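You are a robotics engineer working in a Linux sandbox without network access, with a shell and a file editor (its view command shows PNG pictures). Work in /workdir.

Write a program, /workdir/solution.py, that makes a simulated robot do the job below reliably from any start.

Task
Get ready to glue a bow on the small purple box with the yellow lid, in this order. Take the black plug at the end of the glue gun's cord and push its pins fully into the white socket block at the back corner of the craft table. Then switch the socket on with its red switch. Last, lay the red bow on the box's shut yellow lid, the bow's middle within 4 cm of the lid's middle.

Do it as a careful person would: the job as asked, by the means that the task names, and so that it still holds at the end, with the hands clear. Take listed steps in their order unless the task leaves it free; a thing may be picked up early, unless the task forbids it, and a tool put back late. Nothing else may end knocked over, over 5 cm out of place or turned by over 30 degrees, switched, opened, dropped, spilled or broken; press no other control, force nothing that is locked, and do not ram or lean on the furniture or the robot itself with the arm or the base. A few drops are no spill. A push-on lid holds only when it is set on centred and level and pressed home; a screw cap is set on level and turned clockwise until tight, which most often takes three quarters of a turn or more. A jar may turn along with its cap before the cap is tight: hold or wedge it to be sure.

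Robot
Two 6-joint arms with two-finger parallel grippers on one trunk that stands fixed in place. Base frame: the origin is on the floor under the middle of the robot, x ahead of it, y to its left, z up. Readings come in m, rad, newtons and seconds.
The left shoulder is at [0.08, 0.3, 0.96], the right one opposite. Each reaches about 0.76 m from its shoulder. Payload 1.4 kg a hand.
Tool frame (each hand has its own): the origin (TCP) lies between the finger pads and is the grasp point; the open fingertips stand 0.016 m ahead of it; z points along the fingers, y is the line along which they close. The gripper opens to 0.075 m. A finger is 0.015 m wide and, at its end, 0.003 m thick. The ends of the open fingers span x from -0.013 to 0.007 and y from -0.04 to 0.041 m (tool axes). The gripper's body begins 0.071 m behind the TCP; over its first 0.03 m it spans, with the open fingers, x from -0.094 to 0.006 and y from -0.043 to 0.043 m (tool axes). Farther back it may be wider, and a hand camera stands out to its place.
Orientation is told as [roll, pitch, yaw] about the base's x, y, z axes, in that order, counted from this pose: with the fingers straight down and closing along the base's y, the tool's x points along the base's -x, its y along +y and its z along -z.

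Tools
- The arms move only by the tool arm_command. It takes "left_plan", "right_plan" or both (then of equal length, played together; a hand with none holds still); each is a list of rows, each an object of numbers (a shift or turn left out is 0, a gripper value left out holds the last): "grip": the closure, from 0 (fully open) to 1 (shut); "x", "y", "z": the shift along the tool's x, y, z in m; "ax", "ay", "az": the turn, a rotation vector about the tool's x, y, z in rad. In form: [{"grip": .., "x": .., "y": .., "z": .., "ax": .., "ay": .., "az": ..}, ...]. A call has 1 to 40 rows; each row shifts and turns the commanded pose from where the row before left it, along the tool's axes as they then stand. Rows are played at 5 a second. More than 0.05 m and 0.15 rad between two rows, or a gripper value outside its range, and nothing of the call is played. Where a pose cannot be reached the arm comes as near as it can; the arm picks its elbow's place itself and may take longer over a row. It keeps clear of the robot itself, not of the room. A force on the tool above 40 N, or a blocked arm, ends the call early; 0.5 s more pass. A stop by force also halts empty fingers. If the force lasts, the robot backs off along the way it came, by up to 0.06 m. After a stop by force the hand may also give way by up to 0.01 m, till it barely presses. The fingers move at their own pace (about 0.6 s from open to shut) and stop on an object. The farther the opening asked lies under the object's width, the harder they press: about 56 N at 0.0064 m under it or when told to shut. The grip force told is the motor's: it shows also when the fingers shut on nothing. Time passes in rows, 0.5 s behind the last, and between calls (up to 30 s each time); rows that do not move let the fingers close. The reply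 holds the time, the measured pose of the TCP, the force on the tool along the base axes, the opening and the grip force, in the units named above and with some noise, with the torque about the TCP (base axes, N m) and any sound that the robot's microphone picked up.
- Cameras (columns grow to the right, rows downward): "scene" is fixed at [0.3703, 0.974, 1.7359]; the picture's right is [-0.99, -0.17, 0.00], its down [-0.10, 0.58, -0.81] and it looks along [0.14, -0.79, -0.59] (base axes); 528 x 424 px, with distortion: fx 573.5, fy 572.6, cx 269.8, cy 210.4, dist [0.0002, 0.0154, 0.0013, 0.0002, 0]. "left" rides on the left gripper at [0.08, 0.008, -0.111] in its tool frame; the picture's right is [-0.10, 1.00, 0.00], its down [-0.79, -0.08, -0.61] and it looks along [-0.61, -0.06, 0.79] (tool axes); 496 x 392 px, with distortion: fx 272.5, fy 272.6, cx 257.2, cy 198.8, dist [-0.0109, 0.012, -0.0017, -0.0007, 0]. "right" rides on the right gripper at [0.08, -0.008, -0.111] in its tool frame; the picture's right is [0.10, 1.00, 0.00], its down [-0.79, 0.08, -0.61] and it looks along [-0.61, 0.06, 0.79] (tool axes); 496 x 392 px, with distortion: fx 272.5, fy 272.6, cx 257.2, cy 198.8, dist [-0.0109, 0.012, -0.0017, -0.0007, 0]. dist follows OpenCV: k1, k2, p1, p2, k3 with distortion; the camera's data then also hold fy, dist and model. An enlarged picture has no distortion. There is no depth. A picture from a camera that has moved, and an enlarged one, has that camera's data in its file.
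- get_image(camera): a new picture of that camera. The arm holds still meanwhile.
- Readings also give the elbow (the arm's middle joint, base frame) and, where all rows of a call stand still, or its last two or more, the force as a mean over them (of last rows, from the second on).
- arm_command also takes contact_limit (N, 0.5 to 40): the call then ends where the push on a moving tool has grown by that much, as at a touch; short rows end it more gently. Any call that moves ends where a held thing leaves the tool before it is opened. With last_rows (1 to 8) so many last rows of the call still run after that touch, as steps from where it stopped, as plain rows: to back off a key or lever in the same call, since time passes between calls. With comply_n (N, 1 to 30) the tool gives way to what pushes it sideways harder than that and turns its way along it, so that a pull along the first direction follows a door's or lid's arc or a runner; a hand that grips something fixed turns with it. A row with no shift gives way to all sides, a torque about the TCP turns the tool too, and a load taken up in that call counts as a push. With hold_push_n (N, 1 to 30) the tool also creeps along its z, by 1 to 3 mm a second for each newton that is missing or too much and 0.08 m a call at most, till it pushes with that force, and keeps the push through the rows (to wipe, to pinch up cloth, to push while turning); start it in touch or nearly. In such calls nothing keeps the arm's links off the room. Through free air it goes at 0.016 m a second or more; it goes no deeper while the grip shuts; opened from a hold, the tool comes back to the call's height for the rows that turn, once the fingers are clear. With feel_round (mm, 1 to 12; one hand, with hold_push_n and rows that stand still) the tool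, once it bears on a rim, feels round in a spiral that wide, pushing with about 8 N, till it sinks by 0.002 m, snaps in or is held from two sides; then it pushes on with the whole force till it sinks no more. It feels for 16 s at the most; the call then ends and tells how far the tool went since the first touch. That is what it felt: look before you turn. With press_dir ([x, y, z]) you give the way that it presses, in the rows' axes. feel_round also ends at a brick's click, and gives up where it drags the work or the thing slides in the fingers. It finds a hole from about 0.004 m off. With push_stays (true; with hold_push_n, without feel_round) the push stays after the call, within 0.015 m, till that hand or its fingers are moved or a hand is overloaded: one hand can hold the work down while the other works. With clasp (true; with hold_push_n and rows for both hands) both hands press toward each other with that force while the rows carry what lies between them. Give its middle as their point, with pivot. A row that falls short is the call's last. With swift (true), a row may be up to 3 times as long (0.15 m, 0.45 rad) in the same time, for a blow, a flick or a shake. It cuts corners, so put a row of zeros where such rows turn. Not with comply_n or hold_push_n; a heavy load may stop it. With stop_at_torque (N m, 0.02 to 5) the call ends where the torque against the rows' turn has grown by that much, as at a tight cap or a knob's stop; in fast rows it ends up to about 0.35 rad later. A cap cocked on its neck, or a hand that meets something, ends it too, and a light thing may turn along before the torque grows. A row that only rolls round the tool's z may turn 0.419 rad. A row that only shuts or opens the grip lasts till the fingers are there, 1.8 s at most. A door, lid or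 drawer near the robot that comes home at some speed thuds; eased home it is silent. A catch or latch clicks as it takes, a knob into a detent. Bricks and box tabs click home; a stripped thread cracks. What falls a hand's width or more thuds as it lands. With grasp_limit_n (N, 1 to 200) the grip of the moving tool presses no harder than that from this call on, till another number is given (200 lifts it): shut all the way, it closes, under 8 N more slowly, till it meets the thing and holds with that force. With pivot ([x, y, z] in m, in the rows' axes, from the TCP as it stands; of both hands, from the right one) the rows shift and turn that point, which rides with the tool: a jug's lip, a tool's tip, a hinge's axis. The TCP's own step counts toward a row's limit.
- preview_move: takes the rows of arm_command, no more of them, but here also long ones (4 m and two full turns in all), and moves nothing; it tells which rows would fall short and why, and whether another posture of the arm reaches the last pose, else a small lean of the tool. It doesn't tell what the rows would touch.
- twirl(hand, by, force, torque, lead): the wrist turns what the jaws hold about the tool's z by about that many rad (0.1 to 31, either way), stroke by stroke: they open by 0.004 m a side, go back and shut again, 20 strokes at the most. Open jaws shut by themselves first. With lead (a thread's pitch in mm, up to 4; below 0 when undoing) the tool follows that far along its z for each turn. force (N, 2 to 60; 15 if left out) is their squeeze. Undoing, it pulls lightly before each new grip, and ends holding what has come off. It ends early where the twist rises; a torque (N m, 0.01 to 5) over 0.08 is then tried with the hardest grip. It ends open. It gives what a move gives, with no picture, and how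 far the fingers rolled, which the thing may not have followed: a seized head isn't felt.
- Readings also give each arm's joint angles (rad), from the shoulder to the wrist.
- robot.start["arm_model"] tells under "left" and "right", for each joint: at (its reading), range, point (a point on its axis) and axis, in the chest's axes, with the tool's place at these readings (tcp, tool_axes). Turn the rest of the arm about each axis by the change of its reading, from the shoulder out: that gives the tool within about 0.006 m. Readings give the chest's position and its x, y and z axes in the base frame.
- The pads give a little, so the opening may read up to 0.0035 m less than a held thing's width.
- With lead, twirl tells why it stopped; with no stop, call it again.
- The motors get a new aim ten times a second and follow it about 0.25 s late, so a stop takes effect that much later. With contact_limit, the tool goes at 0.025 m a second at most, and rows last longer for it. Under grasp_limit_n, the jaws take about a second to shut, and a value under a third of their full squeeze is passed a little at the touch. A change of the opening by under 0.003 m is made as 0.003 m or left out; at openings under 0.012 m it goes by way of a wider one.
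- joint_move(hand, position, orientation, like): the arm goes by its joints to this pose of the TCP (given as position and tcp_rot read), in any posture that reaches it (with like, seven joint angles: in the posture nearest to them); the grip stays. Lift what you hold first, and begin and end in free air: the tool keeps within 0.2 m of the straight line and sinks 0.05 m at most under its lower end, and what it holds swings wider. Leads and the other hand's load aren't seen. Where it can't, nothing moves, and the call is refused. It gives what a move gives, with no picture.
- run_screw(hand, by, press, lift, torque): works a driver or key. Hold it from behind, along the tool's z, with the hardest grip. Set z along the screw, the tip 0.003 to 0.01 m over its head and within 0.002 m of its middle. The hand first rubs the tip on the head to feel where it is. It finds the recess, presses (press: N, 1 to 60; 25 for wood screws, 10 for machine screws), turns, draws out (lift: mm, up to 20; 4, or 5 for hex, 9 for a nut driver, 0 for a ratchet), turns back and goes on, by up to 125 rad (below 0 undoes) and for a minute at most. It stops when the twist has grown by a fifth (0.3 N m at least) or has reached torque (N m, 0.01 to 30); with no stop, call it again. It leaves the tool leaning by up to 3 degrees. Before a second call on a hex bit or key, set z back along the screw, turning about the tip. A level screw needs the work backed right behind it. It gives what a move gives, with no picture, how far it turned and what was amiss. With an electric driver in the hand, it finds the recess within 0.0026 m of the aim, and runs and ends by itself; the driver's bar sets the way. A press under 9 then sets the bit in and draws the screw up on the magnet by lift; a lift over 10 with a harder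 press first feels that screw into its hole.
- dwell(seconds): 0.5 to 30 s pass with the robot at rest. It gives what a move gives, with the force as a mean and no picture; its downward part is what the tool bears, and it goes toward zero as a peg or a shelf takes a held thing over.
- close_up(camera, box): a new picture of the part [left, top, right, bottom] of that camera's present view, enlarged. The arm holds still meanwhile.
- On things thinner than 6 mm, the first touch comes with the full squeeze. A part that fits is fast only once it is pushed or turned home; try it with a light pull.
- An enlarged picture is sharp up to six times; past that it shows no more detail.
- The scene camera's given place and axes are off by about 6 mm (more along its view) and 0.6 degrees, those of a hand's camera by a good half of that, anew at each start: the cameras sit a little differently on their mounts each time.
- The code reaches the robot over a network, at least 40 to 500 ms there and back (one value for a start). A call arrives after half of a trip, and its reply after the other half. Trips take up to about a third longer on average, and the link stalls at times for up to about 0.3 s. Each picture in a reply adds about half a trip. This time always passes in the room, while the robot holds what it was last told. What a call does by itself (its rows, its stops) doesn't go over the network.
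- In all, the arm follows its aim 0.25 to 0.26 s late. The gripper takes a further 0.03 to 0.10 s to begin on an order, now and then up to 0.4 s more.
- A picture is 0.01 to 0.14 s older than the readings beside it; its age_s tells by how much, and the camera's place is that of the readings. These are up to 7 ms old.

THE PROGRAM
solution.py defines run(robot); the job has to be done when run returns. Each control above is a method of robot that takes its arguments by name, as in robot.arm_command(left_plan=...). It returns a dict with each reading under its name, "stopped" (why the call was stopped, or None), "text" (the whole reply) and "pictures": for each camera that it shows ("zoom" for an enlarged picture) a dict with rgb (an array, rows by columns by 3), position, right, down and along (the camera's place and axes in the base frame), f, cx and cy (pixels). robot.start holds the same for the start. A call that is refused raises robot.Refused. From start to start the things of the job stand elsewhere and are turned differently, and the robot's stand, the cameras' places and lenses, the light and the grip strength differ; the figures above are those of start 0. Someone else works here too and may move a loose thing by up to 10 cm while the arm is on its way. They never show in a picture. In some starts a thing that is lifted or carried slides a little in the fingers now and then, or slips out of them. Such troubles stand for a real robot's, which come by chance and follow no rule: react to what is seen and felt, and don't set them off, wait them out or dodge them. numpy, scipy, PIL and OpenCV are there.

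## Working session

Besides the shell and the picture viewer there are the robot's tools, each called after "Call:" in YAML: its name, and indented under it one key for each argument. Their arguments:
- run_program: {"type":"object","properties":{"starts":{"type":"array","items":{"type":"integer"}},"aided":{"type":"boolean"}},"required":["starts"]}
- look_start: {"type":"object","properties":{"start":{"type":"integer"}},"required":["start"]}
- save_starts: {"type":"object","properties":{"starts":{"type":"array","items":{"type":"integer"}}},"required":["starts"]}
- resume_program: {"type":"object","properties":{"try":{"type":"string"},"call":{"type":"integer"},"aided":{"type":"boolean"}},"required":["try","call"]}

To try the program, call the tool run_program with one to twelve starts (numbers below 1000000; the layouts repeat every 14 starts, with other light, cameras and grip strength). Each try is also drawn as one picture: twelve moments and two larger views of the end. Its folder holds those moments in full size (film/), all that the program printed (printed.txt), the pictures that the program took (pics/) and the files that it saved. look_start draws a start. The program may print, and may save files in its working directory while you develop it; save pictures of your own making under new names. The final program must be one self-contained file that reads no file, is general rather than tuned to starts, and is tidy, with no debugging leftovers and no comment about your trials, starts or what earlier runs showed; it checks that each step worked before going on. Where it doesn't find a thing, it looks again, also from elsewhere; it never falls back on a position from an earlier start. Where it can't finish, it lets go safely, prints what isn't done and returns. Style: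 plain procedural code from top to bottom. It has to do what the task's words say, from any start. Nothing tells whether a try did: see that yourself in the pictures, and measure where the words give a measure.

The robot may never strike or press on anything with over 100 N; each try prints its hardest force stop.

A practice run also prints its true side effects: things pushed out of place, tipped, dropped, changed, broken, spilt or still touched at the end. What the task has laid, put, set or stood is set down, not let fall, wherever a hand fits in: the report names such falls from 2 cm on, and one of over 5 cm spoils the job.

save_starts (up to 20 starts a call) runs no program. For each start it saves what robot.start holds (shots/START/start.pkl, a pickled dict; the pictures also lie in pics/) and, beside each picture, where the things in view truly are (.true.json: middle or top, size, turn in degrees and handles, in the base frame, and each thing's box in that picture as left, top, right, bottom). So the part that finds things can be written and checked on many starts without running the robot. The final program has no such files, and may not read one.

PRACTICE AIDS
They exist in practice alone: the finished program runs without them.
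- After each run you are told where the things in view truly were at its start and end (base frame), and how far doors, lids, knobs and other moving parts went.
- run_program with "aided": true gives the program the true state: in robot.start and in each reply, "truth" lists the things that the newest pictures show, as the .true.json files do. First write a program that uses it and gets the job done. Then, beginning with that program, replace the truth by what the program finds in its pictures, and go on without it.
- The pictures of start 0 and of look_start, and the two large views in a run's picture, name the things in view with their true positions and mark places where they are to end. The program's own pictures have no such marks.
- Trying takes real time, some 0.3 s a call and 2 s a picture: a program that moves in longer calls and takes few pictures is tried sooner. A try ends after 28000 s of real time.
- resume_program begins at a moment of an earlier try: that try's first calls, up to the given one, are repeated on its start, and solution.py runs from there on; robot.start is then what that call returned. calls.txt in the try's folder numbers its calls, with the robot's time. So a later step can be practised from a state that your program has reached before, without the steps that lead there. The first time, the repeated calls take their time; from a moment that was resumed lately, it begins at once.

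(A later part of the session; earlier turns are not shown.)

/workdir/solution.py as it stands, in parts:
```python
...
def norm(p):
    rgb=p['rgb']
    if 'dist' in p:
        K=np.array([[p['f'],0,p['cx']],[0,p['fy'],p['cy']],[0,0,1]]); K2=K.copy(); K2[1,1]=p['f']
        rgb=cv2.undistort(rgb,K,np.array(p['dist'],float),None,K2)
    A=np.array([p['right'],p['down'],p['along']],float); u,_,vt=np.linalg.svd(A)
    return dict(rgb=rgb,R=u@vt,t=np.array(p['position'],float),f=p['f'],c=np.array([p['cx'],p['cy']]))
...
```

```bash
cd /workdir; mkdir -p src; cat > src/00_head.py <<'E'
"""Plug in the glue gun, switch the socket on, and lay the red bow on the yellow lid.

The left hand does the plug and the switch, the right hand the bow. The readings
of a hand are some degrees and millimetres off, so every fine step is steered by
the hand's own camera, against things of known shape.
"""
import cv2
import numpy as np
from scipy.ndimage import map_coordinates
from scipy.optimize import least_squares
from scipy.spatial.transform import Rotation

# Furniture and things (m).
CHEST_Z, TABLE_Z, FACE_Z, LID_Z = 0.82, 0.76, 0.802, 0.951
RING_RADIUS, HOLE_RADIUS, PIN_OFFSET = 0.02475, 0.003, 0.0095
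ROCKER_AT = np.array([0, -0.068, 0])            # from the socket's middle; +x is its ON end
PLUG_HALF, PLUG_ROUND = np.array([0.02, 0.018, 0.012]), 0.006
PIN_TIPS = np.array([0, 0, -0.031])             # plug axes: the cord leaves along -x, the pins point along -z
PIN_RADIUS = 0.0024
LID_HALF = np.array([0.1, 0.07])

# The arms.
JOINTS = [0, 1, 3, 4, 5, 6]
STIFFNESS = np.array([80.0, 80, 80, 10, 10, 10])            # N m per rad that a joint lags its aim
FRICTION = np.array([3.0, 17, 11, 9, 5, 5]) / 1000          # lag at which a joint begins to move (rad)
FINGERS_DOWN = np.diag([-1.0, 1, -1])
FULL_OPENING = 0.075
UP = np.array([0.0, 0, 1])

state = {}      # the robot, its latest readings and the cameras' data
arms = {}       # for each hand: its model, its aim, and the correction of its readings


class GiveUp(Exception):
    """A step could not be done."""


def unit(v):
    return v / np.linalg.norm(v, axis=-1, keepdims=True)


def turn(vector):
    return Rotation.from_rotvec(vector).as_matrix()


def turn_vector(matrix):
    return Rotation.from_matrix(matrix).as_rotvec()


def about_z(degrees):
    return turn([0, 0, np.radians(degrees)])


def about_y(degrees):
    return turn([0, np.radians(degrees), 0])


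def heading(v):
    return np.degrees(np.arctan2(v[1], v[0]))


def leaning(azimuth, lean):
    """Tool axes with the fingers leaning from straight down toward an azimuth (degrees)."""
    return about_z(azimuth) @ about_y(-lean) @ FINGERS_DOWN


E
cat > src/10_arms.py <<'E'
# ---------------------------------------------------------------- arms

def call(name, **arguments):
    reply = getattr(state['robot'], name)(**arguments)
    state.update(reply)
    return reply


def set_up(robot):
    state.update(robot.start, robot=robot, cameras=robot.start['pictures'])
    chest = np.array(robot.start['chest position'])
    for hand in ('left', 'right'):
        model = robot.start['arm_model'][hand]
        limits = np.array(model['range'])[JOINTS] + [0.04, -0.04]
        limits[2, 0] = 0.45                     # the elbow stays bent
        p, R = read_pose(hand)
        t, axes = camera_pose(robot.start['pictures'][hand])
        arms[hand] = dict(at=np.array(model['at'])[JOINTS], limits=limits,
                          points=np.array(model['point'])[JOINTS] + chest,
                          axes=unit(np.array(model['axis'])[JOINTS]),
                          tcp=np.array(model['tcp']) + chest,
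                          tool=Rotation.from_matrix(np.array(model['tool_axes']).T).as_matrix(),
                          lens=R.T @ (t - p), lens_axes=axes @ R,
                          turn=np.eye(3), shift=np.zeros(3), aim_known=False)
        arms[hand]['aim'] = joints(hand)


def read_pose(hand):
    R = Rotation.from_euler('xyz', state[hand + '_tcp_rot']).as_matrix() @ FINGERS_DOWN
    return np.array(state[hand + '_position']), R


def pose(hand):
    """The tool's pose, with what the camera has shown of the readings' error put right."""
    p, R = read_pose(hand)
    return p + arms[hand]['shift'], arms[hand]['turn'] @ R


def forward(hand, q):
    """The pose read at these joint angles, and its Jacobian."""
    arm = arms[hand]
    R, t, points, axes = np.eye(3), np.zeros(3), [], []
    for point, axis, step in zip(arm['points'], arm['axes'], turn(arm['axes'] * (q - arm['at'])[:, None])):
        points.append(R @ point + t)
        axes.append(R @ axis)
        t, R = R @ (point - step @ point) + t, R @ step
    p = R @ arm['tcp'] + t
    return p, R @ arm['tool'], np.vstack([np.cross(axes, p - np.array(points)).T, np.transpose(axes)])


def inverse(hand, p, R, q):
    """Joint angles, from q on, that come nearest to reading this pose, and whether they get there."""
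    low, high = arms[hand]['limits'].T
    for _ in range(40):
        here, axes, J = forward(hand, q)
        error = np.r_[p - here, turn_vector(R @ axes.T)]
        if np.linalg.norm(error) < 1e-5:
            return q, True
        J[3:], error[3:] = 0.2 * J[3:], 0.2 * error[3:]
        step = np.linalg.solve(J.T @ J + 1e-5 * np.eye(6), J.T @ error)
        J[:, ((q <= low) & (step < 0)) | ((q >= high) & (step > 0))] = 0
        step = np.linalg.solve(J.T @ J + 1e-5 * np.eye(6), J.T @ error)
        q = np.clip(q + step / max(1, np.abs(step).max() / 0.3), low, high)
        if np.abs(step).max() < 1e-5:
            break
    return q, False


def joints(hand):
    """The joint angles now, finer than their own readings."""
    q = np.array(state[hand + '_joint angles'])[JOINTS]
    p, R = read_pose(hand)
    here, axes, J = forward(hand, q)
    return q + np.linalg.solve(J.T @ J + 1e-5 * np.eye(6), J.T @ np.r_[p - here, turn_vector(R @ axes.T)])


def solve(hand, p, R, q):
    return inverse(hand, p - arms[hand]['shift'], arms[hand]['turn'].T @ R, q)


def room(hand, p, R):
    """How far the joints are from their limits at this pose (rad); negative out of reach."""
    q, reached = solve(hand, p, R, np.array([0, 0.7, 1.4, 0.6, 1.57, 0]))
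    low, high = arms[hand]['limits'].T
    return np.minimum(q - low, high - q).min() if reached else -1.0


def send(hand, aims, **options):
    """Play a list of joint aims, a row each or more. Returns why it stopped, or None."""
    arm, rows = arms[hand], []
    p, R, _ = forward(hand, arm['aim'])
    for start, end in zip([arm['aim']] + aims, aims):
        there, axes, _ = forward(hand, end)
        count = int(max(np.linalg.norm(there - p) / 0.044, np.linalg.norm(turn_vector(R.T @ axes)) / 0.13)) + 1
        for i in range(1, count + 1):
            there, axes, _ = forward(hand, start + (end - start) * i / count)
            values = np.r_[R.T @ (there - p), turn_vector(R.T @ axes)]
            rows.append(dict(zip(('x', 'y', 'z', 'ax', 'ay', 'az'), values.tolist())))
            p, R = there, axes
    for first in range(0, len(rows), 40):
        stopped = call('arm_command', **{hand + '_plan': rows[first:first + 40]}, **options)['stopped']
        if stopped:
            trace('stop', hand, stopped)  #D
            arm.update(aim=joints(hand), aim_known=False)
            return stopped
    arm['aim'] = aims[-1]
    return None


def renew_aim(hand):
    """Rows are relative, so after a stop the aim is set anew by one absolute move (in free air)."""
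    arm = arms[hand]
    if not arm['aim_known']:
        p, R, _ = forward(hand, arm['aim'])
        try:
            call('joint_move', hand=hand, position=p.tolist(),
                 orientation=Rotation.from_matrix(R @ FINGERS_DOWN).as_euler('xyz').tolist())
            arm['aim_known'] = not state['stopped']
        except state['robot'].Refused as refusal:
            print('the aim was not renewed:', refusal)


def travel(hand, p, R, pace=0.03, **options):
    """Go straight to a pose, leading each joint by its friction. Returns why it stopped, or None."""
    here, axes = pose(hand)
    swing = turn_vector(R @ axes.T)
    count = int(max(np.linalg.norm(p - here), 0.3 * np.linalg.norm(swing)) / pace) + 1
    q = joints(hand)
    lead, aims = np.clip(arms[hand]['aim'] - q, -FRICTION, FRICTION), []
    for s in np.arange(1, count + 1) / count:
        last, q = q, solve(hand, here + s * (p - here), turn(s * swing) @ axes, q)[0]
        lead = np.clip(lead + q - last, -FRICTION, FRICTION)
        aims.append(q + lead)
    return send(hand, aims + aims[-1:], **options)


def nudge(hand, shift, swing=(0, 0, 0)):
    """Move the aim a little, with no more joint travel than is needed."""
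    arm = arms[hand]
    weights = 1 / np.array([0.001] * 3 + [0.008] * 3)
    J = forward(hand, joints(hand))[2] * weights[:, None]
    step = np.linalg.solve(J.T @ J + np.eye(6) / 0.03 ** 2, J.T @ (np.r_[shift, swing] * weights))
    return send(hand, [arm['aim'] + step] * 2)


def settle(hand, p, R, within=0.003):
    """Work the tool up to a pose near by."""
    for _ in range(4):
        here, axes = pose(hand)
        if np.linalg.norm(p - here) < within:
            break
        nudge(hand, 0.8 * (p - here), 0.8 * turn_vector(R @ axes.T))


def press(hand, newtons, rows):
    """Press straight down for a moment and let up again.

    The joints are soft, the wrist most of all, so each is aimed past its place
    by just the torque that it has to bear; else the tool would skate forward.
    """
    q = joints(hand)
    load = -forward(hand, q)[2][2] * newtons / STIFFNESS
    ramp = np.r_[np.arange(1, rows + 1) / rows, 1, 1, 0.6, 0.3, 0, 0]
    return send(hand, [q + s * load for s in ramp])


def grip(hand, opening, **options):
    call('arm_command', **{hand + '_plan': [{'grip': 1 - opening / FULL_OPENING}]}, **options)
    if state['stopped']:
        arms[hand].update(aim=joints(hand), aim_known=False)
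    return state[hand + '_finger_gap']


def rise(hand, z):
    p, R = pose(hand)
    return travel(hand, np.r_[p[:2], z], R) if p[2] < z - 0.01 else None


def cross_over(hand, p, R, z):
    """Go to a pose by way of a height that is clear of the things between."""
    stopped = rise(hand, z) or travel(hand, np.r_[p[:2], max(z, p[2])], R)
    if not stopped:
        renew_aim(hand)
    return stopped or (travel(hand, p, R) if p[2] < z - 0.002 else None)


def park(hand):
    side = 1 if hand == 'left' else -1
    p, R = pose(hand)
    travel(hand, np.r_[p[:2], max(p[2], min(p[2] + 0.06, 1.0))], R)
    cross_over(hand, np.array([0.33, 0.36 * side, 1.07]), leaning(0, 25), 1.0)


E
cat > src/20_pics.py <<'E'
# ---------------------------------------------------------------- pictures

def camera_pose(picture):
    """A camera's place, and its right, down and along axes as rows."""
    axes = np.array([picture['right'], picture['down'], picture['along']], float)
    return np.array(picture['position'], float), Rotation.from_matrix(axes).as_matrix()


def make_view(picture, camera):
    """A picture without distortion, with its camera's corrected pose (and the tool's, for a hand)."""
    rgb, f, c = picture['rgb'], picture['f'], np.array([picture['cx'], picture['cy']])
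    if picture.get('dist') is not None:
        given = np.array([[f, 0, c[0]], [0, picture['fy'], c[1]], [0, 0, 1]])
        plain = np.array([[f, 0, c[0]], [0, f, c[1]], [0, 0, 1]])
        maps = cv2.initUndistortRectifyMap(given, np.array(picture['dist'], float), None, plain,
                                           rgb.shape[1::-1], cv2.CV_32FC1)
        rgb = cv2.remap(rgb, *maps, cv2.INTER_LINEAR, borderMode=cv2.BORDER_REPLICATE)
    t, R = camera_pose(picture)
    if camera in arms:
        arm = arms[camera]
        lens = R.T @ arm['lens_axes'] @ arm['lens']
        t, R = t - lens + arm['shift'] + arm['turn'] @ lens, R @ arm['turn'].T
    return dict(rgb=cv2.GaussianBlur(rgb.astype(np.float32), (0, 0), 0.7), R=R, t=t, f=f, c=c, camera=camera)


def tool_of(view):
    arm = arms[view['camera']]
    R = view['R'].T @ arm['lens_axes']
    return view['t'] - R @ arm['lens'], R


def moved(view, x):
    """The view with its camera turned by x[:3] and shifted by x[3:6]."""
    return dict(view, R=view['R'] @ turn(x[:3]).T, t=view['t'] + x[3:6])


def correct_readings(view, better):
    """Take over a better pose of a hand's camera as the correction of that hand's readings."""
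    arm = arms[view['camera']]
    arm['turn'] = better['R'].T @ view['R'] @ arm['turn']
    arm['shift'] = arm['shift'] + tool_of(better)[0] - tool_of(view)[0]


def project(view, points):
    d = (points - view['t']) @ view['R'].T
    return view['c'] + view['f'] * d[..., :2] / np.maximum(d[..., 2:], 1e-3)


def on_level(view, pixels, z):
    """Where the rays through these pixels meet a level plane."""
    rays = np.concatenate([(pixels - view['c']) / view['f'], np.ones(pixels.shape[:-1] + (1,))], -1) @ view['R']
    return view['t'] + rays * (z - view['t'][2]) / np.minimum(rays[..., 2:], -1e-3)


def sample(image, pixels):
    if image.ndim == 3:
        return np.stack([sample(image[..., k], pixels) for k in range(3)], -1)
    return map_coordinates(image, [pixels[..., 1], pixels[..., 0]], order=1, mode='nearest')


def in_picture(view, pixels):
    return np.all((pixels > 2) & (pixels < np.array(view['rgb'].shape[1::-1]) - 3), axis=-1)


def whole_view(camera):
    return make_view(call('get_image', camera=camera)['pictures'][camera], camera)


def close_view(camera, point, radius):
    """An enlarged picture of what lies within a radius of a point."""
    lens = make_view(dict(state['cameras'][camera], dist=None), camera)
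    if camera in arms:
        p, R = pose(camera)
        lens.update(t=p + R @ arms[camera]['lens'], R=arms[camera]['lens_axes'] @ R.T)
    size = np.array(lens['rgb'].shape[1::-1])
    depth = max((point - lens['t']) @ lens['R'][2], 0.01)
    half = size * np.clip(radius * lens['f'] / depth / size[1], 1 / 12, 0.49)
    middle = np.clip(project(lens, point), half, size - half)
    box = [int(v) for v in np.r_[middle - half, middle + half]]
    return make_view(call('close_up', camera=camera, box=box)['pictures']['zoom'], camera)


def look_pose(hand, point, distance, leans=(10, 15, 20, 25, 30, 35, 40, 45, 50), swing=0):
    """A tool pose from which the hand's camera sees a point clear of the fingers, as steeply as can be reached."""
    arm = arms[hand]
    azimuth = heading(point - arm['points'][0]) + swing
    sight = arm['lens'] + distance * unit(np.array([0, -0.33, 1])) @ arm['lens_axes']
    for lean in leans:
        R = leaning(azimuth, lean)
        if room(hand, point - R @ sight, R) > 0.05:
            break
    return point - R @ sight, R


def colour_mask(view, name):
    r, g, b = np.moveaxis(view['rgb'] / white_of(view), -1, 0)
    if name == 'red':
        return (r > 1.9 * g) & (r > 1.7 * b) & (g < 1.45 * b) & (r > 0.22)
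    if name == 'yellow':
        return (g > 2 * b) & (g > 0.68 * r) & (r > 0.95 * g) & (r > 0.22)
    return np.maximum(np.maximum(r, g), b) < 0.42


def white_of(view):
    """The colour of the room's white surfaces in this picture."""
    pixels = view['rgb'][::4, ::4].reshape(-1, 3)
    pale = pixels[(pixels.min(1) > 0.65 * pixels.max(1)) & (pixels.min(1) > 70)]
    return np.median(pale, 0) if len(pale) > 100 else np.full(3, 140.0)


def blobs(view, mask, z, area, cell=0.002, join=0.0, thin=0.0):
    """The patches of a mask as they lie on a level plane, within area = (x0, x1, y0, y1).

    Gaps narrower than join are closed, and parts narrower than thin are left out.
    """
    x, y = np.meshgrid(np.arange(*area[:2], cell), np.arange(*area[2:], cell), indexing='ij')
    grid = np.stack([x, y, np.full_like(x, z)], -1)
    pixels = project(view, grid)
    plan = ((sample(mask.astype(np.float32), pixels) > 0.5) & in_picture(view, pixels)).astype(np.uint8)
    for operation, width in ((cv2.MORPH_CLOSE, join), (cv2.MORPH_OPEN, thin)):
        if width:
            disc = cv2.getStructuringElement(cv2.MORPH_ELLIPSE, (int(width / cell) | 1,) * 2)
            plan = cv2.morphologyEx(plan, operation, disc)
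    count, labels, stats, _ = cv2.connectedComponentsWithStats(plan)
    found = []
    for i in range(1, count):
        if stats[i, cv2.CC_STAT_AREA] >= 8:
            points = grid[labels == i]
            spread, directions = np.linalg.eigh(np.cov(points[:, :2].T))
            width, length = np.sqrt(12 * np.maximum(spread, 0))
            found.append(dict(at=points.mean(0), area=len(points) * cell ** 2, length=length, width=width,
                              heading=heading(directions[:, 1]), points=points))
    return found


def around(point, radius):
    return point[0] - radius, point[0] + radius, point[1] - radius, point[1] + radius


def search(hand, spots, recognise, what):
    """Look with the scene camera, then with the hand's from several places, till a thing is recognised."""
    for spot in [None] + spots + [None]:
        if spot is not None:
            cross_over(hand, *look_pose(hand, np.array(spot), 0.36, leans=(15, 25, 35, 45)), 1.0)
        found = recognise(whole_view('scene' if spot is None else hand))
        if found is not None:
            return found
    raise GiveUp(what + ' was not found')


E
cat > src/30_socket.py <<'E'
# ---------------------------------------------------------------- the socket
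# A socket is a dict: 'at' is the middle of its face, 'axes' has x toward ON and y along the holes.

def see_holes(view, near, radius):
    """The socket, known by two dark holes in line with the red rocker; None if they don't show."""
    grey = view['rgb'].mean(2)
    ground = cv2.medianBlur(grey.astype(np.uint8), 31)
    area = around(near, radius)
    holes = [b['at'] for b in blobs(view, grey < 0.65 * ground, FACE_Z, area, 0.0005)
             if b['width'] > 0.003 and b['length'] < 0.011]
    rockers = [b['at'] for b in blobs(view, colour_mask(view, 'red'), FACE_Z + 0.007, area) if b['area'] > 2e-4]
    for one in holes:
        for other in holes:
            span, middle = one - other, (one + other) / 2
            rocker = middle + span * ROCKER_AT[1] / (2 * PIN_OFFSET)
            if 0.015 < np.linalg.norm(span) < 0.025 and any(np.linalg.norm(r - rocker) < 0.02 for r in rockers):
                return dict(at=middle, axes=about_z(heading(span) - 90), holes=np.array([one, other]))
    return None


def recognise_socket(view):
    for blob in blobs(view, colour_mask(view, 'red'), FACE_Z + 0.007, (0.3, 0.85, 0.05, 0.7)):
        if 1.5e-4 < blob['area'] < 2.5e-3:
            socket = see_holes(close_view(view['camera'], blob['at'], 0.11), blob['at'], 0.13)
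            if socket is not None:
                return socket
    return None


def fit_socket(view, socket, x, slack):
    """The view with its camera moved (from x on) so that the ring and the holes fall on their pictures.

    slack is how far the camera may be turned from its reading (rad). None if the ring doesn't show.
    """
    grey, white = view['rgb'].mean(2), white_of(view).mean()
    angles = np.radians(np.r_[np.arange(0, 360, 4), np.arange(0, 720, 24)])
    is_ring = np.arange(len(angles)) < 90
    outward = np.c_[np.cos(angles), np.sin(angles), 0 * angles]
    side = np.where(is_ring, 0, np.where(angles < 6.28, 1, -1))
    centres = socket['at'] + side[:, None] * PIN_OFFSET * socket['axes'][:, 1]
    radii = np.where(is_ring, RING_RADIUS, HOLE_RADIUS)
    index = np.arange(len(angles))

    for reach in (0.008, 0.003, 0.0012, 0.0007):
        steps = np.linspace(-1, 1, 81) * np.where(is_ring, reach, min(reach, 0.0015))[:, None]

        def pixels_at(offset):
            return project(moved(view, x), centres[:, None] + outward[:, None] * (radii[:, None] + steps + offset)[..., None])

        pixels = pixels_at(0)
        inner, outer = sample(grey, pixels_at(-0.0012)), sample(grey, pixels_at(0.0012))
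        line = np.minimum(inner, outer) - sample(grey, pixels) - np.abs(inner - outer) / 2
        rim = sample(grey, pixels_at(0.0003)) - sample(grey, pixels_at(-0.0003))
        strength = np.where(is_ring[:, None], line * (inner > 0.5 * white), rim * (inner < 0.6 * outer) * (reach < 0.004))
        best = strength.argmax(1)
        seen = pixels[index, best]
        good = (strength[index, best] > 0.035 * white) & in_picture(view, seen)
        if (good & is_ring).sum() < 25:
            return None

        def misfit(x):
            trial = moved(view, x)
            edge = centres + unit(on_level(trial, seen, FACE_Z) - centres) * radii[:, None]
            along = unit(project(trial, edge + 0.01 * np.cross(UP, edge - centres)) - project(trial, edge))
            off = project(trial, edge) - seen
            return (off[:, 0] * along[:, 1] - off[:, 1] * along[:, 0])[good]

        x = robust_fit(misfit, x, [slack] * 3 + [0.02] * 3, max(0.4, 400 * reach))
    error = np.abs(misfit(x))[is_ring[good]]
    trace('ring', (error < 0.7).sum(), good[90:].sum(), np.degrees(x[:3]), x[3:] * 1000)  #D
    return moved(view, x) if (error < 0.7).sum() >= 28 else None


def robust_fit(misfit, x, slack, scale):
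    """Least squares that makes light of misfits over scale (px); x is held near zero within slack."""
    def residuals(x):
        error = misfit(x) / scale
        return np.r_[np.sign(error) * np.sqrt(np.log1p(error ** 2)) * 0.6, x / slack]
    return least_squares(residuals, x, x_scale=slack, max_nfev=25).x


def sight_socket(socket, fresh=False):
    """Look at the socket with the left hand and correct its readings by it. Returns the view, or None.

    With fresh, the socket's place is taken anew from the picture too.
    """
    view = close_view('left', socket['at'] + socket['axes'] @ ROCKER_AT / 3, 0.09)
    seen = see_holes(view, socket['at'], 0.14)
    if seen is None:
        return None
    if fresh:
        socket.update(at=seen['at'], axes=seen['axes'])
    holes = socket['at'] + np.outer([PIN_OFFSET, -PIN_OFFSET], socket['axes'][:, 1])
    pixels = project(view, seen['holes'])
    x = least_squares(lambda x: np.r_[(project(moved(view, x), holes) - pixels).ravel(), x[:3] / 0.05, x[3:] / 0.02],
                      np.zeros(6)).x
    better = fit_socket(view, socket, x, 0.08)
    if better is None:
        return None
    correct_readings(view, better)
    if fresh:
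        drift = arms['left']['shift'] * [1, 1, 0]
        socket['at'], better['t'] = socket['at'] - drift, better['t'] - drift
        arms['left']['shift'] -= drift
    socket['correction'] = {key: arms['left'][key].copy() for key in ('turn', 'shift')}
    return better


def find_socket():
    socket = search('left', [(0.62, 0.35, FACE_Z), (0.55, 0.25, FACE_Z), (0.6, 0.48, FACE_Z)],
                    recognise_socket, 'the socket')
    for distance, swing in ((0.22, 0), (0.26, 15), (0.2, -15), (0.3, 0)):
        cross_over('left', *look_pose('left', socket['at'], distance, (30, 35, 40, 45, 50), swing), 0.97)
        if sight_socket(socket, fresh=True) is not None:
            trace('socket', socket['at'], heading(socket['axes'][:, 0]), np.degrees(turn_vector(arms['left']['turn'])), arms['left']['shift'], truth('table socket'))  #D
            return socket
    raise GiveUp('the socket could not be measured')


E
cat > src/40_plug.py <<'E'
# ---------------------------------------------------------------- seeing the plug
# A plug is a pair: the middle of its body, and its axes.

def outline(view, plug, at, half, radius, count):
    """Points on the silhouette of a rounded box of the plug (plug axes), with their normals in the picture."""
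    centre, axes = plug
    eye = axes.T @ (view['t'] - centre) - at
    sight = -unit(eye)
    across = unit(np.cross(sight, [0.3, 0.5, 0.81]))
    angles = np.linspace(0, 2 * np.pi, 241)[:, None]
    normals = ring = np.cos(angles) * across + np.sin(angles) * np.cross(sight, across)
    for _ in range(5):
        sine = np.minimum((np.abs(normals) @ (half - radius) + radius) / np.linalg.norm(eye), 0.9)[:, None]
        normals = ring * np.sqrt(1 - sine ** 2) - sight * sine
    points = at + np.sign(normals) * (half - radius) + radius * normals
    way = np.r_[0, np.cumsum(np.linalg.norm(np.diff(project(view, centre + points @ axes.T), axis=0), axis=1))]
    stops = (np.arange(count) + 0.5) * way[-1] / count
    points, normals = (np.stack([np.interp(stops, way, v[:, k]) for k in range(3)], 1) for v in (points, normals))
    return points, unit((normals @ axes.T @ view['R'].T)[:, :2])


def plug_edges(view, plug, reach):
    """The outlines of the body and the pins, and how strong an edge the picture has along their normals."""
    centre, axes = plug
    points, normals = outline(view, plug, np.zeros(3), PLUG_HALF, PLUG_ROUND, 100)
    body = project(view, centre + points @ axes.T).astype(np.float32)
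    for side in (1, -1):
        pin, facing = outline(view, plug, np.array([0, side * PIN_OFFSET, -0.0205]),
                              np.array([PIN_RADIUS, PIN_RADIUS, 0.0105]), PIN_RADIUS, 30)
        free = [cv2.pointPolygonTest(body, tuple(u), True) < -4 for u in project(view, centre + pin @ axes.T).tolist()]
        points, normals = np.vstack([points, pin[free]]), np.vstack([normals, facing[free]])
    pixels = project(view, centre + points @ axes.T)
    scale = view['f'] / ((centre - view['t']) @ view['R'][2])
    steps = np.arange(-int(2 * reach * scale) - 5, int(2 * reach * scale) + 6) / 2
    colours = sample(view['rgb'], pixels[:, None] + steps[:, None] * normals[:, None]) / white_of(view)
    inner, outer = colours[:, :-6], colours[:, 6:]
    strength = np.sqrt(((outer - inner) ** 2).mean(2)) * in_picture(view, pixels)[:, None]
    strength[:100] *= np.where(outer.mean(2) > inner.mean(2), 1, 0.4)[:100] * (inner.min(2) < 0.85)[:100]
    strength[100:] *= (np.minimum(inner, outer).mean(2) > 0.35)[100:]
    return points, normals, pixels, steps[3:-3], strength


def fit_plug(view, plug, reach, slack, pitches=(0,)):
    """Fit the plug to a close view, from a guess up to reach off. Returns it and the share of its outline that fits.

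    slack is how far it may be turned from the guess about its own axes (rad).
    """
    centre, axes = plug
    depth = (centre - view['t']) @ view['R'][2]
    grid = np.arange(-reach, reach + 1e-6, 0.0005) * view['f'] / depth
    shifts = np.stack(np.meshgrid(grid, grid), -1).reshape(-1, 2)
    best = (-1, plug)
    for pitch in pitches:
        for nearer in (0.92, 0.96, 1, 1.04, 1.08):
            trial = view['t'] + (centre - view['t']) * nearer, axes @ about_y(pitch)
            _, normals, _, steps, strength = plug_edges(view, trial, 1.6 * reach)
            votes = cv2.blur(np.minimum(strength[:100], 0.15), (7, 1))
            columns = np.clip(((shifts @ normals[:100].T - steps[0]) * 2 + 0.5).astype(int), 0, len(steps) - 1)
            score = votes[np.arange(100), columns].sum(1)
            if score.max() > best[0]:
                shift = shifts[score.argmax()] @ view['R'][:2] * depth * nearer / view['f']
                best = score.max(), (trial[0] + shift, trial[1])
    start = best[1][0]
    x = np.r_[np.zeros(3), turn_vector(axes.T @ best[1][1])]
    for near in (0.0015, 0.001, 0.0005, 0.0004):
        points, normals, pixels, steps, strength = plug_edges(view, (start + x[:3], axes @ turn(x[3:])), near)
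        peak = np.clip(strength.argmax(1), 1, len(steps) - 2)
        before, top, after = (strength[np.arange(len(peak)), peak + k] for k in (-1, 0, 1))
        good = (top > 0.035) & (top >= before) & (top >= after)
        offset = steps[peak] + (before - after) / np.minimum(4 * (before - 2 * top + after), -1e-9)
        seen = pixels + offset[:, None] * normals

        def misfit(x):
            return ((project(view, start + x[:3] + points @ (axes @ turn(x[3:])).T) - seen) * normals).sum(1)[good]

        x = robust_fit(misfit, x, np.r_[[0.01] * 3, slack], max(0.5, 0.4 * near * view['f'] / depth))
    share = (np.abs(misfit(x))[:good[:100].sum()] < 1).sum() / 100
    return (start + x[:3], axes @ turn(x[3:])), share


def silhouette(view, plug):
    """The body and the cord's sleeve as two polygons in the picture."""
    parts = ((np.zeros(3), PLUG_HALF, PLUG_ROUND), (np.array([-0.024, 0, 0]), np.array([0.01, 0.005, 0.005]), 0.004))
    return [project(view, plug[0] + outline(view, plug, *part, 24)[0] @ plug[1].T) for part in parts]


def see_plug(view, near):
    """The plug's pose from a close view, found by its dark shape alone; None if it doesn't show."""
    scale = view['f'] / ((near - view['t']) @ view['R'][2])
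    shrink = min(1, 1200 / scale)
    dark = cv2.resize(colour_mask(view, 'black').astype(np.float32), None, fx=shrink, fy=shrink,
                      interpolation=cv2.INTER_AREA)
    size = int(0.04 * scale * shrink)
    dark = np.pad(dark, size)
    guesses = []
    for yaw in range(0, 360, 10):
        shape = np.zeros((2 * size + 1,) * 2, np.uint8)
        for polygon in silhouette(view, (near, about_z(yaw))):
            cv2.fillPoly(shape, [np.int32(((polygon - project(view, near)) * shrink + size) * 16)], 1, shift=4)
        border = cv2.dilate(shape, np.ones((int(0.006 * scale * shrink) | 1,) * 2)) - shape
        score = cv2.matchTemplate(dark, (shape - 1.0 * border).astype(np.float32), cv2.TM_CCORR) / shape.sum()
        _, top, _, pixel = cv2.minMaxLoc(score)
        guesses.append((top, on_level(view, (np.array(pixel) + 0.5) / shrink - 0.5, near[2]), about_z(yaw)))
    top, centre, axes = max(guesses, key=lambda guess: guess[0])
    plug, share = fit_plug(view, (centre, axes), 0.004, [0.08, 0.08, 0.2])
    trace('see_plug', top, share, plug[0], heading(plug[1][:, 0]), np.degrees(np.arccos(plug[1][2, 2])), truth('glue gun plug'))  #D
    return plug if top > 0.8 and share > 0.6 else None


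def recognise_plug(view):
    z = CHEST_Z - PIN_TIPS[2]
    found = blobs(view, colour_mask(view, 'black'), z, (0.15, 0.8, -0.25, 0.6), thin=0.02)
    for blob in sorted(found, key=lambda b: abs(b['area'] - 1.9e-3))[:4]:
        if 7e-4 < blob['area'] < 4.5e-3:
            plug = see_plug(close_view(view['camera'], blob['at'], 0.055), blob['at'])
            if plug is not None:
                return plug
    return None


E
cat > src/50_plugin.py <<'E'
# ---------------------------------------------------------------- plugging in

GRASP_AT = np.array([-0.005, 0, 0.008])     # the TCP in the plug's axes: the fingertips stay above its underside


def find_plug():
    """Find the plug, and measure it from close above with the left hand."""
    spots = [(0.46, 0.08, CHEST_Z), (0.56, 0.05, CHEST_Z), (0.4, -0.02, CHEST_Z), (0.48, 0.3, CHEST_Z)]
    for swing in (0, 20, -20, 0):
        near = search('left', spots, recognise_plug, 'the plug')[0]
        cross_over('left', *look_pose('left', near, 0.21, swing=swing), 0.97)
        plug = see_plug(close_view('left', near, 0.065), near) or recognise_plug(whole_view('left'))
        if plug is not None:
            return plug
    raise GiveUp('the plug could not be measured')


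def over_socket(socket, lean, height):
    """The tool's pose with the plug, held at this lean, upright at a height over the holes."""
    return socket['at'] + height * UP - PIN_TIPS + socket['axes'] @ GRASP_AT, socket['axes'] @ leaning(0, lean)


def choose_grasp(plug, socket):
    """The plug's axes, turned so that x points away from the hand, and the lean of the fingers."""
    options = []
    for lean in range(36, 54, 3):
        if room('left', *over_socket(socket, lean, 0.03)) > 0.45:
            for axes, liking in ((plug[1], 0.15), (plug[1] @ about_z(180), 0)):
                margin = room('left', plug[0] + axes @ GRASP_AT, axes @ leaning(0, lean))
                if margin > 0.05:
                    options.append((min(margin, 0.4) + liking - 0.02 * lean, axes, lean))
    if not options:
        raise GiveUp('no grasp of the plug can be reached')
    return max(options, key=lambda option: option[0])[1:]


def grasp_plug(plug, lean):
    """Bring the open fingers round the plug under the camera's eye and shut them. Returns the plug in tool axes."""
    def grasp_pose(back):
        R = plug[1] @ leaning(0, lean)
        return plug[0] + plug[1] @ GRASP_AT + back * unit(UP - R[:, 2]), R

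    grip('left', FULL_OPENING)
    p, R = grasp_pose(0.07)
    cross_over('left', p, R, p[2] + 0.03)
    back, reach = 0.07, 0.02
    for _ in range(9):
        view = close_view('left', plug[0], 0.03 + reach)
        plug, share = fit_plug(view, plug, reach, [0.04, 0.04, 0.06])
        p, R = grasp_pose(0)
        error = plug[1].T @ (p - pose('left')[0])
        trace('grasp', back, share, error * 1000, np.degrees(turn_vector(R @ pose('left')[1].T)), plug[0], truth('glue gun plug'))  #D
        if share < 0.45:
            return None
        if np.all(np.abs(error) < [0.003, 0.002, 0.002]):
            break
        if back:
            back, reach = max(back - 0.035, 0), 0.01
            travel('left', *grasp_pose(back), pace=0.012)
        else:
            nudge('left', 0.8 * plug[1] @ error)
    p, R = tool_of(view)
    gap = grip('left', 0)
    trace('gap', gap, state['left_finger_force'])  #D
    return (R.T @ (plug[0] - p) * [1, 0, 1], leaning(0, lean).T) if holds_plug() else None


def holds_plug():
    return 0.031 < state['left_finger_gap'] < 0.039


def held_plug(view, held, reach, pitches=(0,)):
    """Measure the plug between the fingers. Returns it in tool axes, or None."""
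    p, R = tool_of(view)
    square = about_y(np.degrees(np.arctan2(held[1][0, 2], held[1][2, 2]))) @ np.diag([1.0, np.sign(held[1][1, 1]), 1])
    (centre, axes), share = fit_plug(view, (p + R @ held[0], R @ square), reach, [0.012, 0.08, 0.012], pitches)
    trace('held', share, R.T @ (centre - p) * 1000, np.degrees(turn_vector(square.T @ R.T @ axes)), np.degrees(np.arctan2(held[1][0, 2], held[1][2, 2])))  #D
    return (R.T @ (centre - p), R.T @ axes) if share > 0.4 else None


def plug_over_socket(socket, held, reach=0.003, pitches=(0,)):
    """One look at the held plug and the socket. Returns the plug in tool axes, and its pin tips from the holes."""
    p, R = pose('left')
    centre = p + R @ held[0]
    view = close_view('left', (centre + socket['at']) / 2, 0.028 + 0.4 * (centre[2] - FACE_Z))
    better = fit_socket(view, socket, np.zeros(6), 0.015)
    if better is not None:
        correct_readings(view, better)
        view = better
    held = held_plug(view, held, reach, pitches) or held
    p, R = tool_of(view)
    tips = socket['axes'].T @ (p + R @ (held[0] + held[1] @ PIN_TIPS) - socket['at'])
    trace('tips', tips * 1000, np.degrees(turn_vector(R @ held[1] @ socket['axes'].T)), 'true', true_tips(), 'lag', (arms['left']['aim'] - joints('left')) * 1000)  #D
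    return held, tips


def upright_pose(socket, held, tips):
    R = socket['axes'] @ held[1].T
    return socket['at'] + socket['axes'] @ tips - R @ (held[0] + held[1] @ PIN_TIPS), R


def enter_holes(socket, held):
    """Bring the pins into the holes. Returns the plug in tool axes, or None."""
    for start in ((-0.0015, 0), (-0.003, 0), (-0.002, 0.001), (-0.002, -0.001), (-0.005, 0), (0, 0)):
        for height in (0.02, 0.011):
            if travel('left', *upright_pose(socket, held, np.r_[start, height]), pace=0.01) or not holds_plug():
                return None
            held, tips = plug_over_socket(socket, held, 0.008, (-12, -6, 0, 6, 12))
        for _ in range(16):
            error = np.r_[start, 0] - tips
            if tips[2] > 0.002:
                ready = abs(error[0]) < 0.002 and abs(error[1]) < 0.0008
                step = [0.6 * error[0], 0.8 * error[1], -0.003 if ready or tips[2] > 0.007 else 0]
            else:
                step = [0, 0.6 * error[1], -0.0025]
            if nudge('left', socket['axes'] @ step) or not holds_plug():
                return None
            held, tips = plug_over_socket(socket, held)
            if tips[2] < -0.004 and np.linalg.norm(tips[:2]) < 0.004:
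                return held
            if tips[2] < 0.002 and (tips[0] > 0.005 or np.linalg.norm(tips[:2]) > 0.009):
                break
        p, R = pose('left')
        travel('left', p + 0.012 * UP, R, pace=0.01)
    return None


def push_home(socket, held):
    for newtons in (6, 12, 18, 24, 28, 32):
        press('left', newtons, 3 + newtons // 5)
        held, tips = plug_over_socket(socket, held)
        trace('pressed', newtons, state['left_position'], state['text'][-200:] if 'sound' in state['text'] else '')  #D


def plug_in(socket):
    plug = find_plug()
    axes, lean = choose_grasp(plug, socket)
    trace('choice', heading(axes[:, 0]), lean)  #D
    held = grasp_plug((plug[0], axes), lean)
    if held is None:
        raise GiveUp('grasp')
    p, R = over_socket(socket, lean, 0.09)
    stopped = rise('left', 0.92) or travel('left', p + socket['axes'] @ [-0.13, -0.05, 0.015], R)
    arms['left'].update({key: value.copy() for key, value in socket['correction'].items()})
    stopped = stopped or travel('left', *over_socket(socket, lean, 0.06))
    if stopped or not holds_plug():
        raise GiveUp('dropped')
    held, _ = plug_over_socket(socket, held, 0.008, (-12, -6, 0, 6, 12))
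    held = enter_holes(socket, held)
    if held is None:
        raise GiveUp('no entry')
    push_home(socket, held)
    grip('left', 0.06)
    p, R = pose('left')
    travel('left', p + 0.06 * unit(UP - R[:, 2]), R, pace=0.015)
    close_view('left', socket['at'], 0.05)
    trace('end', truth('glue gun plug'))  #D


E
cat > src/90_run.py <<'E'
def run(robot):
    robot = Recorder(robot)  #D
    set_up(robot)
    try:
        park('right')
        park('left')
        socket = find_socket()
        plug_in(socket)
    except GiveUp as reason:
        print('not done:', reason)
        whole_view('scene'); whole_view('left')  #D
    finally:  #D
        robot.save()  #D
E
cat > src/dev.py <<'E'


import pickle, sys
np.set_printoptions(precision=4, suppress=True, linewidth=200)
TRUTH = {}
LOG = []
PROBES = []


class Recorder:
    def __init__(self, robot):
        self.robot, self.start, self.Refused, self.n = robot, robot.start, robot.Refused, 0
        self.note(robot.start)

    def note(self, reply):
        for t in reply.get('truth') or []:
            if t['name'] != 'bow' or t['centre'][1] < 0.3:
                TRUTH[t['name']] = dict(t, n=self.n)

    def __getattr__(self, name):
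        def method(**kw):
            reply = getattr(self.robot, name)(**kw)
            self.n += 1
            self.note(reply)
            extra = [l for l in reply['text'].split('\n') if not l.startswith(('left', 'right', 'chest', 'clock', 'stopped')) and 'times; it' not in l]
            if extra: print('   text:', extra)
            return reply
        return method

    def save(self):
        pickle.dump(PROBES, open('probes.pkl', 'wb'))


def truth(name):
    t = TRUTH.get(name)
    return None if t is None else ' '.join(str(t.get(k)) for k in ('centre', 'yaw', 'tilt', 'foot_top_z', 'now') if k in t) + ('' if t['n'] == state['robot'].n else ' (old)')


def true_tips():
    t, s = TRUTH.get('glue gun plug'), TRUTH.get('table socket')
    if t is None or s is None: return None
    d = (np.array(t['centre']) - s['centre']) * 1000
    return f"[{d[0]:.0f} {d[1]:.0f} {(t['centre'][2] - 0.0215 - 0.802) * 1000:.1f}] yaw {t['yaw']:.0f} tilt {t['tilt']}"


def trace(*a):
    def f(x):
        if isinstance(x, np.ndarray): return '[' + ' '.join(f'{v:.1f}' if np.abs(x).max() > 1.2 else f'{v:.3f}' for v in x.ravel()) + ']'
        return f'{x:.3f}' if isinstance(x, (float, np.floating)) else str(x)
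    print(f"#{getattr(state.get('robot'), 'n', 0)}", *map(f, a))


def probed(fn):
    def wrapper(view, *a, **k):
        out = fn(view, *a, **k)
        PROBES.append(dict(fn=fn.__name__, n=state['robot'].n, view=dict(view, rgb=np.round(view['rgb']).astype(np.uint8)), a=pickle.loads(pickle.dumps(a)), k=k,
                           out=dict(out, rgb=None) if isinstance(out, dict) and 'rgb' in out else out, truth=dict(TRUTH), arms=pickle.loads(pickle.dumps(arms))))
        return out
    return wrapper


if 'OFFLINE' not in globals():
    for _name in ('fit_plug', 'fit_socket', 'see_plug', 'see_holes', 'see_lid', 'see_bow', 'rocker_is_on'):
        if _name in globals(): globals()[_name] = probed(globals()[_name])
E
cat > build.py <<'E'
import sys,glob
src=''.join(open(f).read() for f in sorted(glob.glob('/workdir/src/[0-9]*.py')))
if len(sys.argv)>1 and sys.argv[1]=='final':
    src=''.join(l for l in src.splitlines(True) if not l.rstrip().endswith('#D'))
else:
    src+=open('/workdir/src/dev.py').read()
    open('/workdir/devsol.py','w').write('OFFLINE=1\n'+src)
compile(src,'solution.py','exec')
open('/workdir/solution.py','w').write(src)
print(len(src.splitlines()),'lines')
E
python3 build.py
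```

```text
884 lines
```

Call:
run_program:
  starts: [14]
  aided: true

```text
start 14: the program ran to its end; ended at 100 s after 78 calls; force stops 0; side effects: none; picture: runs/010_start14/film.png
truly, at the start (base frame, m): glue gun plug middle [0.576, 0.032, 0.841], turned -101.0 degrees; table socket middle [0.68, 0.35, 0.791], turned -90.0 degrees; socket switch middle [0.68, 0.282, 0.803], turned to -11.0 degrees (shut -11.0, open 11.0); bow middle [0.523, -0.25, 0.825], turned 162.0 degrees; keepsake box middle [0.516, -0.433, 0.882], turned 171.0 degrees; glue gun cord middle [0.324, 0.332, 0.78]; ink pad middle [0.415, -0.2, 0.827], turned -93.0 degrees; hot glue stick middle [0.54, 0.47, 0.867], slid to 0.0 (shut 0.0, open 0.049); rubber stamp middle [0.42, -0.1, 0.851], turned -82.0 degrees; keepsake box drawer middle [0.519, -0.415, 0.842], slid to 0.0 (shut 0.0, open 0.095); keepsake box lid middle [0.517, -0.429, 0.948], turned to -0.0 degrees (shut 0.0, open 110.0); glue gun middle [0.54, 0.554, 0.815], turned 90.0 degrees; glue gun trigger middle [0.54, 0.547, 0.807], turned to -0.0 degrees (shut 0.0, open 24.0); top craft chest drawer middle [0.502, -0.18, 0.697], slid to 0.0 (shut 0.0, open 0.353); stick-on gem middle [0.545, -0.13, 0.825], turned -90.0 degrees; backing card middle [0.545, -0.107, 0.82], turned -90.0 degrees
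truly, at the end (base frame, m): glue gun plug middle [0.68, 0.35, 0.805], turned -90.0 degrees; table socket middle [0.68, 0.35, 0.791], turned -90.0 degrees; socket switch middle [0.68, 0.282, 0.803], turned to -11.0 degrees (shut -11.0, open 11.0); bow middle [0.523, -0.25, 0.825], turned 162.0 degrees; keepsake box middle [0.516, -0.433, 0.882], turned 171.0 degrees; hot glue stick middle [0.54, 0.47, 0.867], slid to 0.0 (shut 0.0, open 0.049); glue gun middle [0.54, 0.554, 0.815], turned 90.0 degrees; glue gun trigger middle [0.54, 0.547, 0.807], turned to -0.0 degrees (shut 0.0, open 24.0); keepsake box lid middle [0.517, -0.429, 0.948], turned to -0.0 degrees (shut 0.0, open 110.0); bead jar middle [0.72, 0.12, 0.866], turned -90.0 degrees; bead jar lid middle [0.72, 0.12, 0.909], turned -90.0 degrees; bow middle [0.716, 0.58, 0.765], turned -81.0 degrees; bow middle [0.671, 0.63, 0.765], turned -88.0 degrees; keepsake box drawer middle [0.519, -0.415, 0.842], slid to 0.0 (shut 0.0, open 0.095); ink pad middle [0.415, -0.2, 0.827], turned -93.0 degrees; glue gun cord middle [0.349, 0.414, 0.767]
truly, parts that move: socket switch turns from -11 (shut) to 11 (open) degrees: -11 at the start, -11 to -11 on the way, -11 at the end; hot glue stick slides from 0 (shut) to 49 (open) mm: 0 at the start, 0 to 0 on the way, 0 at the end; keepsake box drawer slides from 0 (shut) to 95 (open) mm: 0 at the start, 0 to 0 on the way, 0 at the end; keepsake box lid turns from 0 (shut) to 110 (open) degrees: -0 at the start, -0 to -0 on the way, -0 at the end; glue gun trigger turns from 0 (shut) to 24 (open) degrees: -0 at the start, -0 to -0 on the way, -0 at the end; top craft chest drawer slides from 0 (shut) to 353 (open) mm: 0 at the start, 0 to 0 on the way, 0 at the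 end; small spray bottle trigger turns from 0 (shut) to 20 (open) degrees: -0 at the start, -0 to -0 on the way, -0 at the end
90 tilt 0 lag [0.1 10.2 6.4 -12.1 1.3 1.5]
#61 ring 60 10 [-0.211 0.048 -0.029] [0.100 0.946 0.037]
#61 held 0.790 [2.5 1.6 7.1] [-0.000 -0.000 -0.000] -138.900
#61 tips [3.7 0.4 -3.4] [-0.304 -1.018 -0.397] true [0 1 -1.5] yaw -90 tilt 0 lag [-0.7 11.5 7.5 -8.4 1.9 1.1]
#63 ring 53 7 [0.105 -0.132 -0.079] [0.289 -0.012 -0.420]
#63 held 0.800 [2.5 1.6 7.1] [-0.000 -0.000 0.000] -138.900
#63 tips [3.8 0.0 -4.9] [-0.238 -1.151 -0.510] true [0 0 -3.5] yaw -90 tilt 0 lag [-0.7 15.4 3.5 -6.5 3.9 1.0]
#65 ring 39 5 [0.032 0.007 -0.160] [-0.040 0.559 -0.780]
#65 held 0.750 [2.5 1.6 7.1] [0.000 -0.000 -0.000] -138.900
#65 tips [4.0 -0.2 -7.8] [-0.3 -1.2 -0.6] true [0 0 -6.5] yaw -90 tilt 1 lag [0.1 -3.8 -1.7 5.5 -0.7 -2.7]
#65 pressed 6 [0.6785, 0.3491, 0.8452] 
#67 ring 28 2 [-0.002 -0.056 0.029] [0.710 -0.135 -0.141]
#67 held 0.670 [2.5 1.6 7.1] [-0.000 0.000 -0.000] -138.900
#67 tips [4.2 -0.2 -13.9] [-0.4 -1.2 -0.4] true [0 0 -12.5] yaw -90 tilt 1 lag [-0.5 -6.0 -12.3 17.3 -1.6 -2.4]
#67 pressed 12 [0.678, 0.3489, 0.8393] 
#69 ring 25 9 [-0.039 -0.100 -0.114] [1.125 0.025 -0.870]
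#69 held 0.630 [2.5 1.6 7.1] [-0.000 0.000 0.000] -138.900
#69 tips [4.6 0.1 -15.5] [-0.4 -1.4 -0.3] true [0 0 -13.5] yaw -90 tilt 1 lag [1.1 -1.1 -7.7 12.8 -0.3 -1.0]
#69 pressed 18 [0.6783, 0.3496, 0.8375] 
#71 ring 22 3 [0.009 -0.172 -0.032] [-0.082 -0.133 -0.286]
#71 held 0.580 [2.5 1.6 7.1] [0.000 0.000 -0.000] -138.900
#71 tips [4.5 -0.1 -16.4] [-0.5 -1.4 -0.3] true [0 0 -14.5] yaw -90 tilt 1 lag [-0.4 0.3 -5.4 5.0 0.3 -1.7]
#71 pressed 24 [0.6779, 0.3492, 0.8363] 
   text: ['heard: snap', 'stops so far: 1']
#72 stop left stopped in row 11 (left hand): the arm was blocked; the commanded pose is now the measured one
#73 ring 15 0 [-0.150 0.027 0.001] [2.0 -0.3 1.0]
#73 held 0.570 [2.5 1.6 7.1] [-0.000 0.000 0.000] -138.900
#73 tips [4.0 0.0 -21.6] [-0.4 -1.7 -0.4] true [0 0 -18.5] yaw -90 tilt 1 lag [0.000 0.000 0.000 0.000 0.000 0.000]
#73 pressed 28 [0.6773, 0.3495, 0.831] 
   text: ['stops so far: 2']
#74 stop left stopped in row 10 (left hand): the arm was blocked; the commanded pose is now the measured one
#75 ring 22 0 [0.054 0.273 -0.002] [1.3 -1.0 2.4]
#75 held 0.570 [2.5 1.6 7.1] [-0.000 0.000 0.000] -138.900
#75 tips [4.6 0.6 -22.1] [-0.4 -2.4 -0.2] true [0 0 -18.5] yaw -90 tilt 0 lag [0.000 0.000 0.000 0.000 0.000 0.000]
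#75 pressed 32 [0.6766, 0.3502, 0.8295] 
   text: ['stops so far: 2']
   text: ['stops so far: 2']
#78 end [0.68, 0.35, 0.805] -90.0 0 [0.783, 0.827]
```

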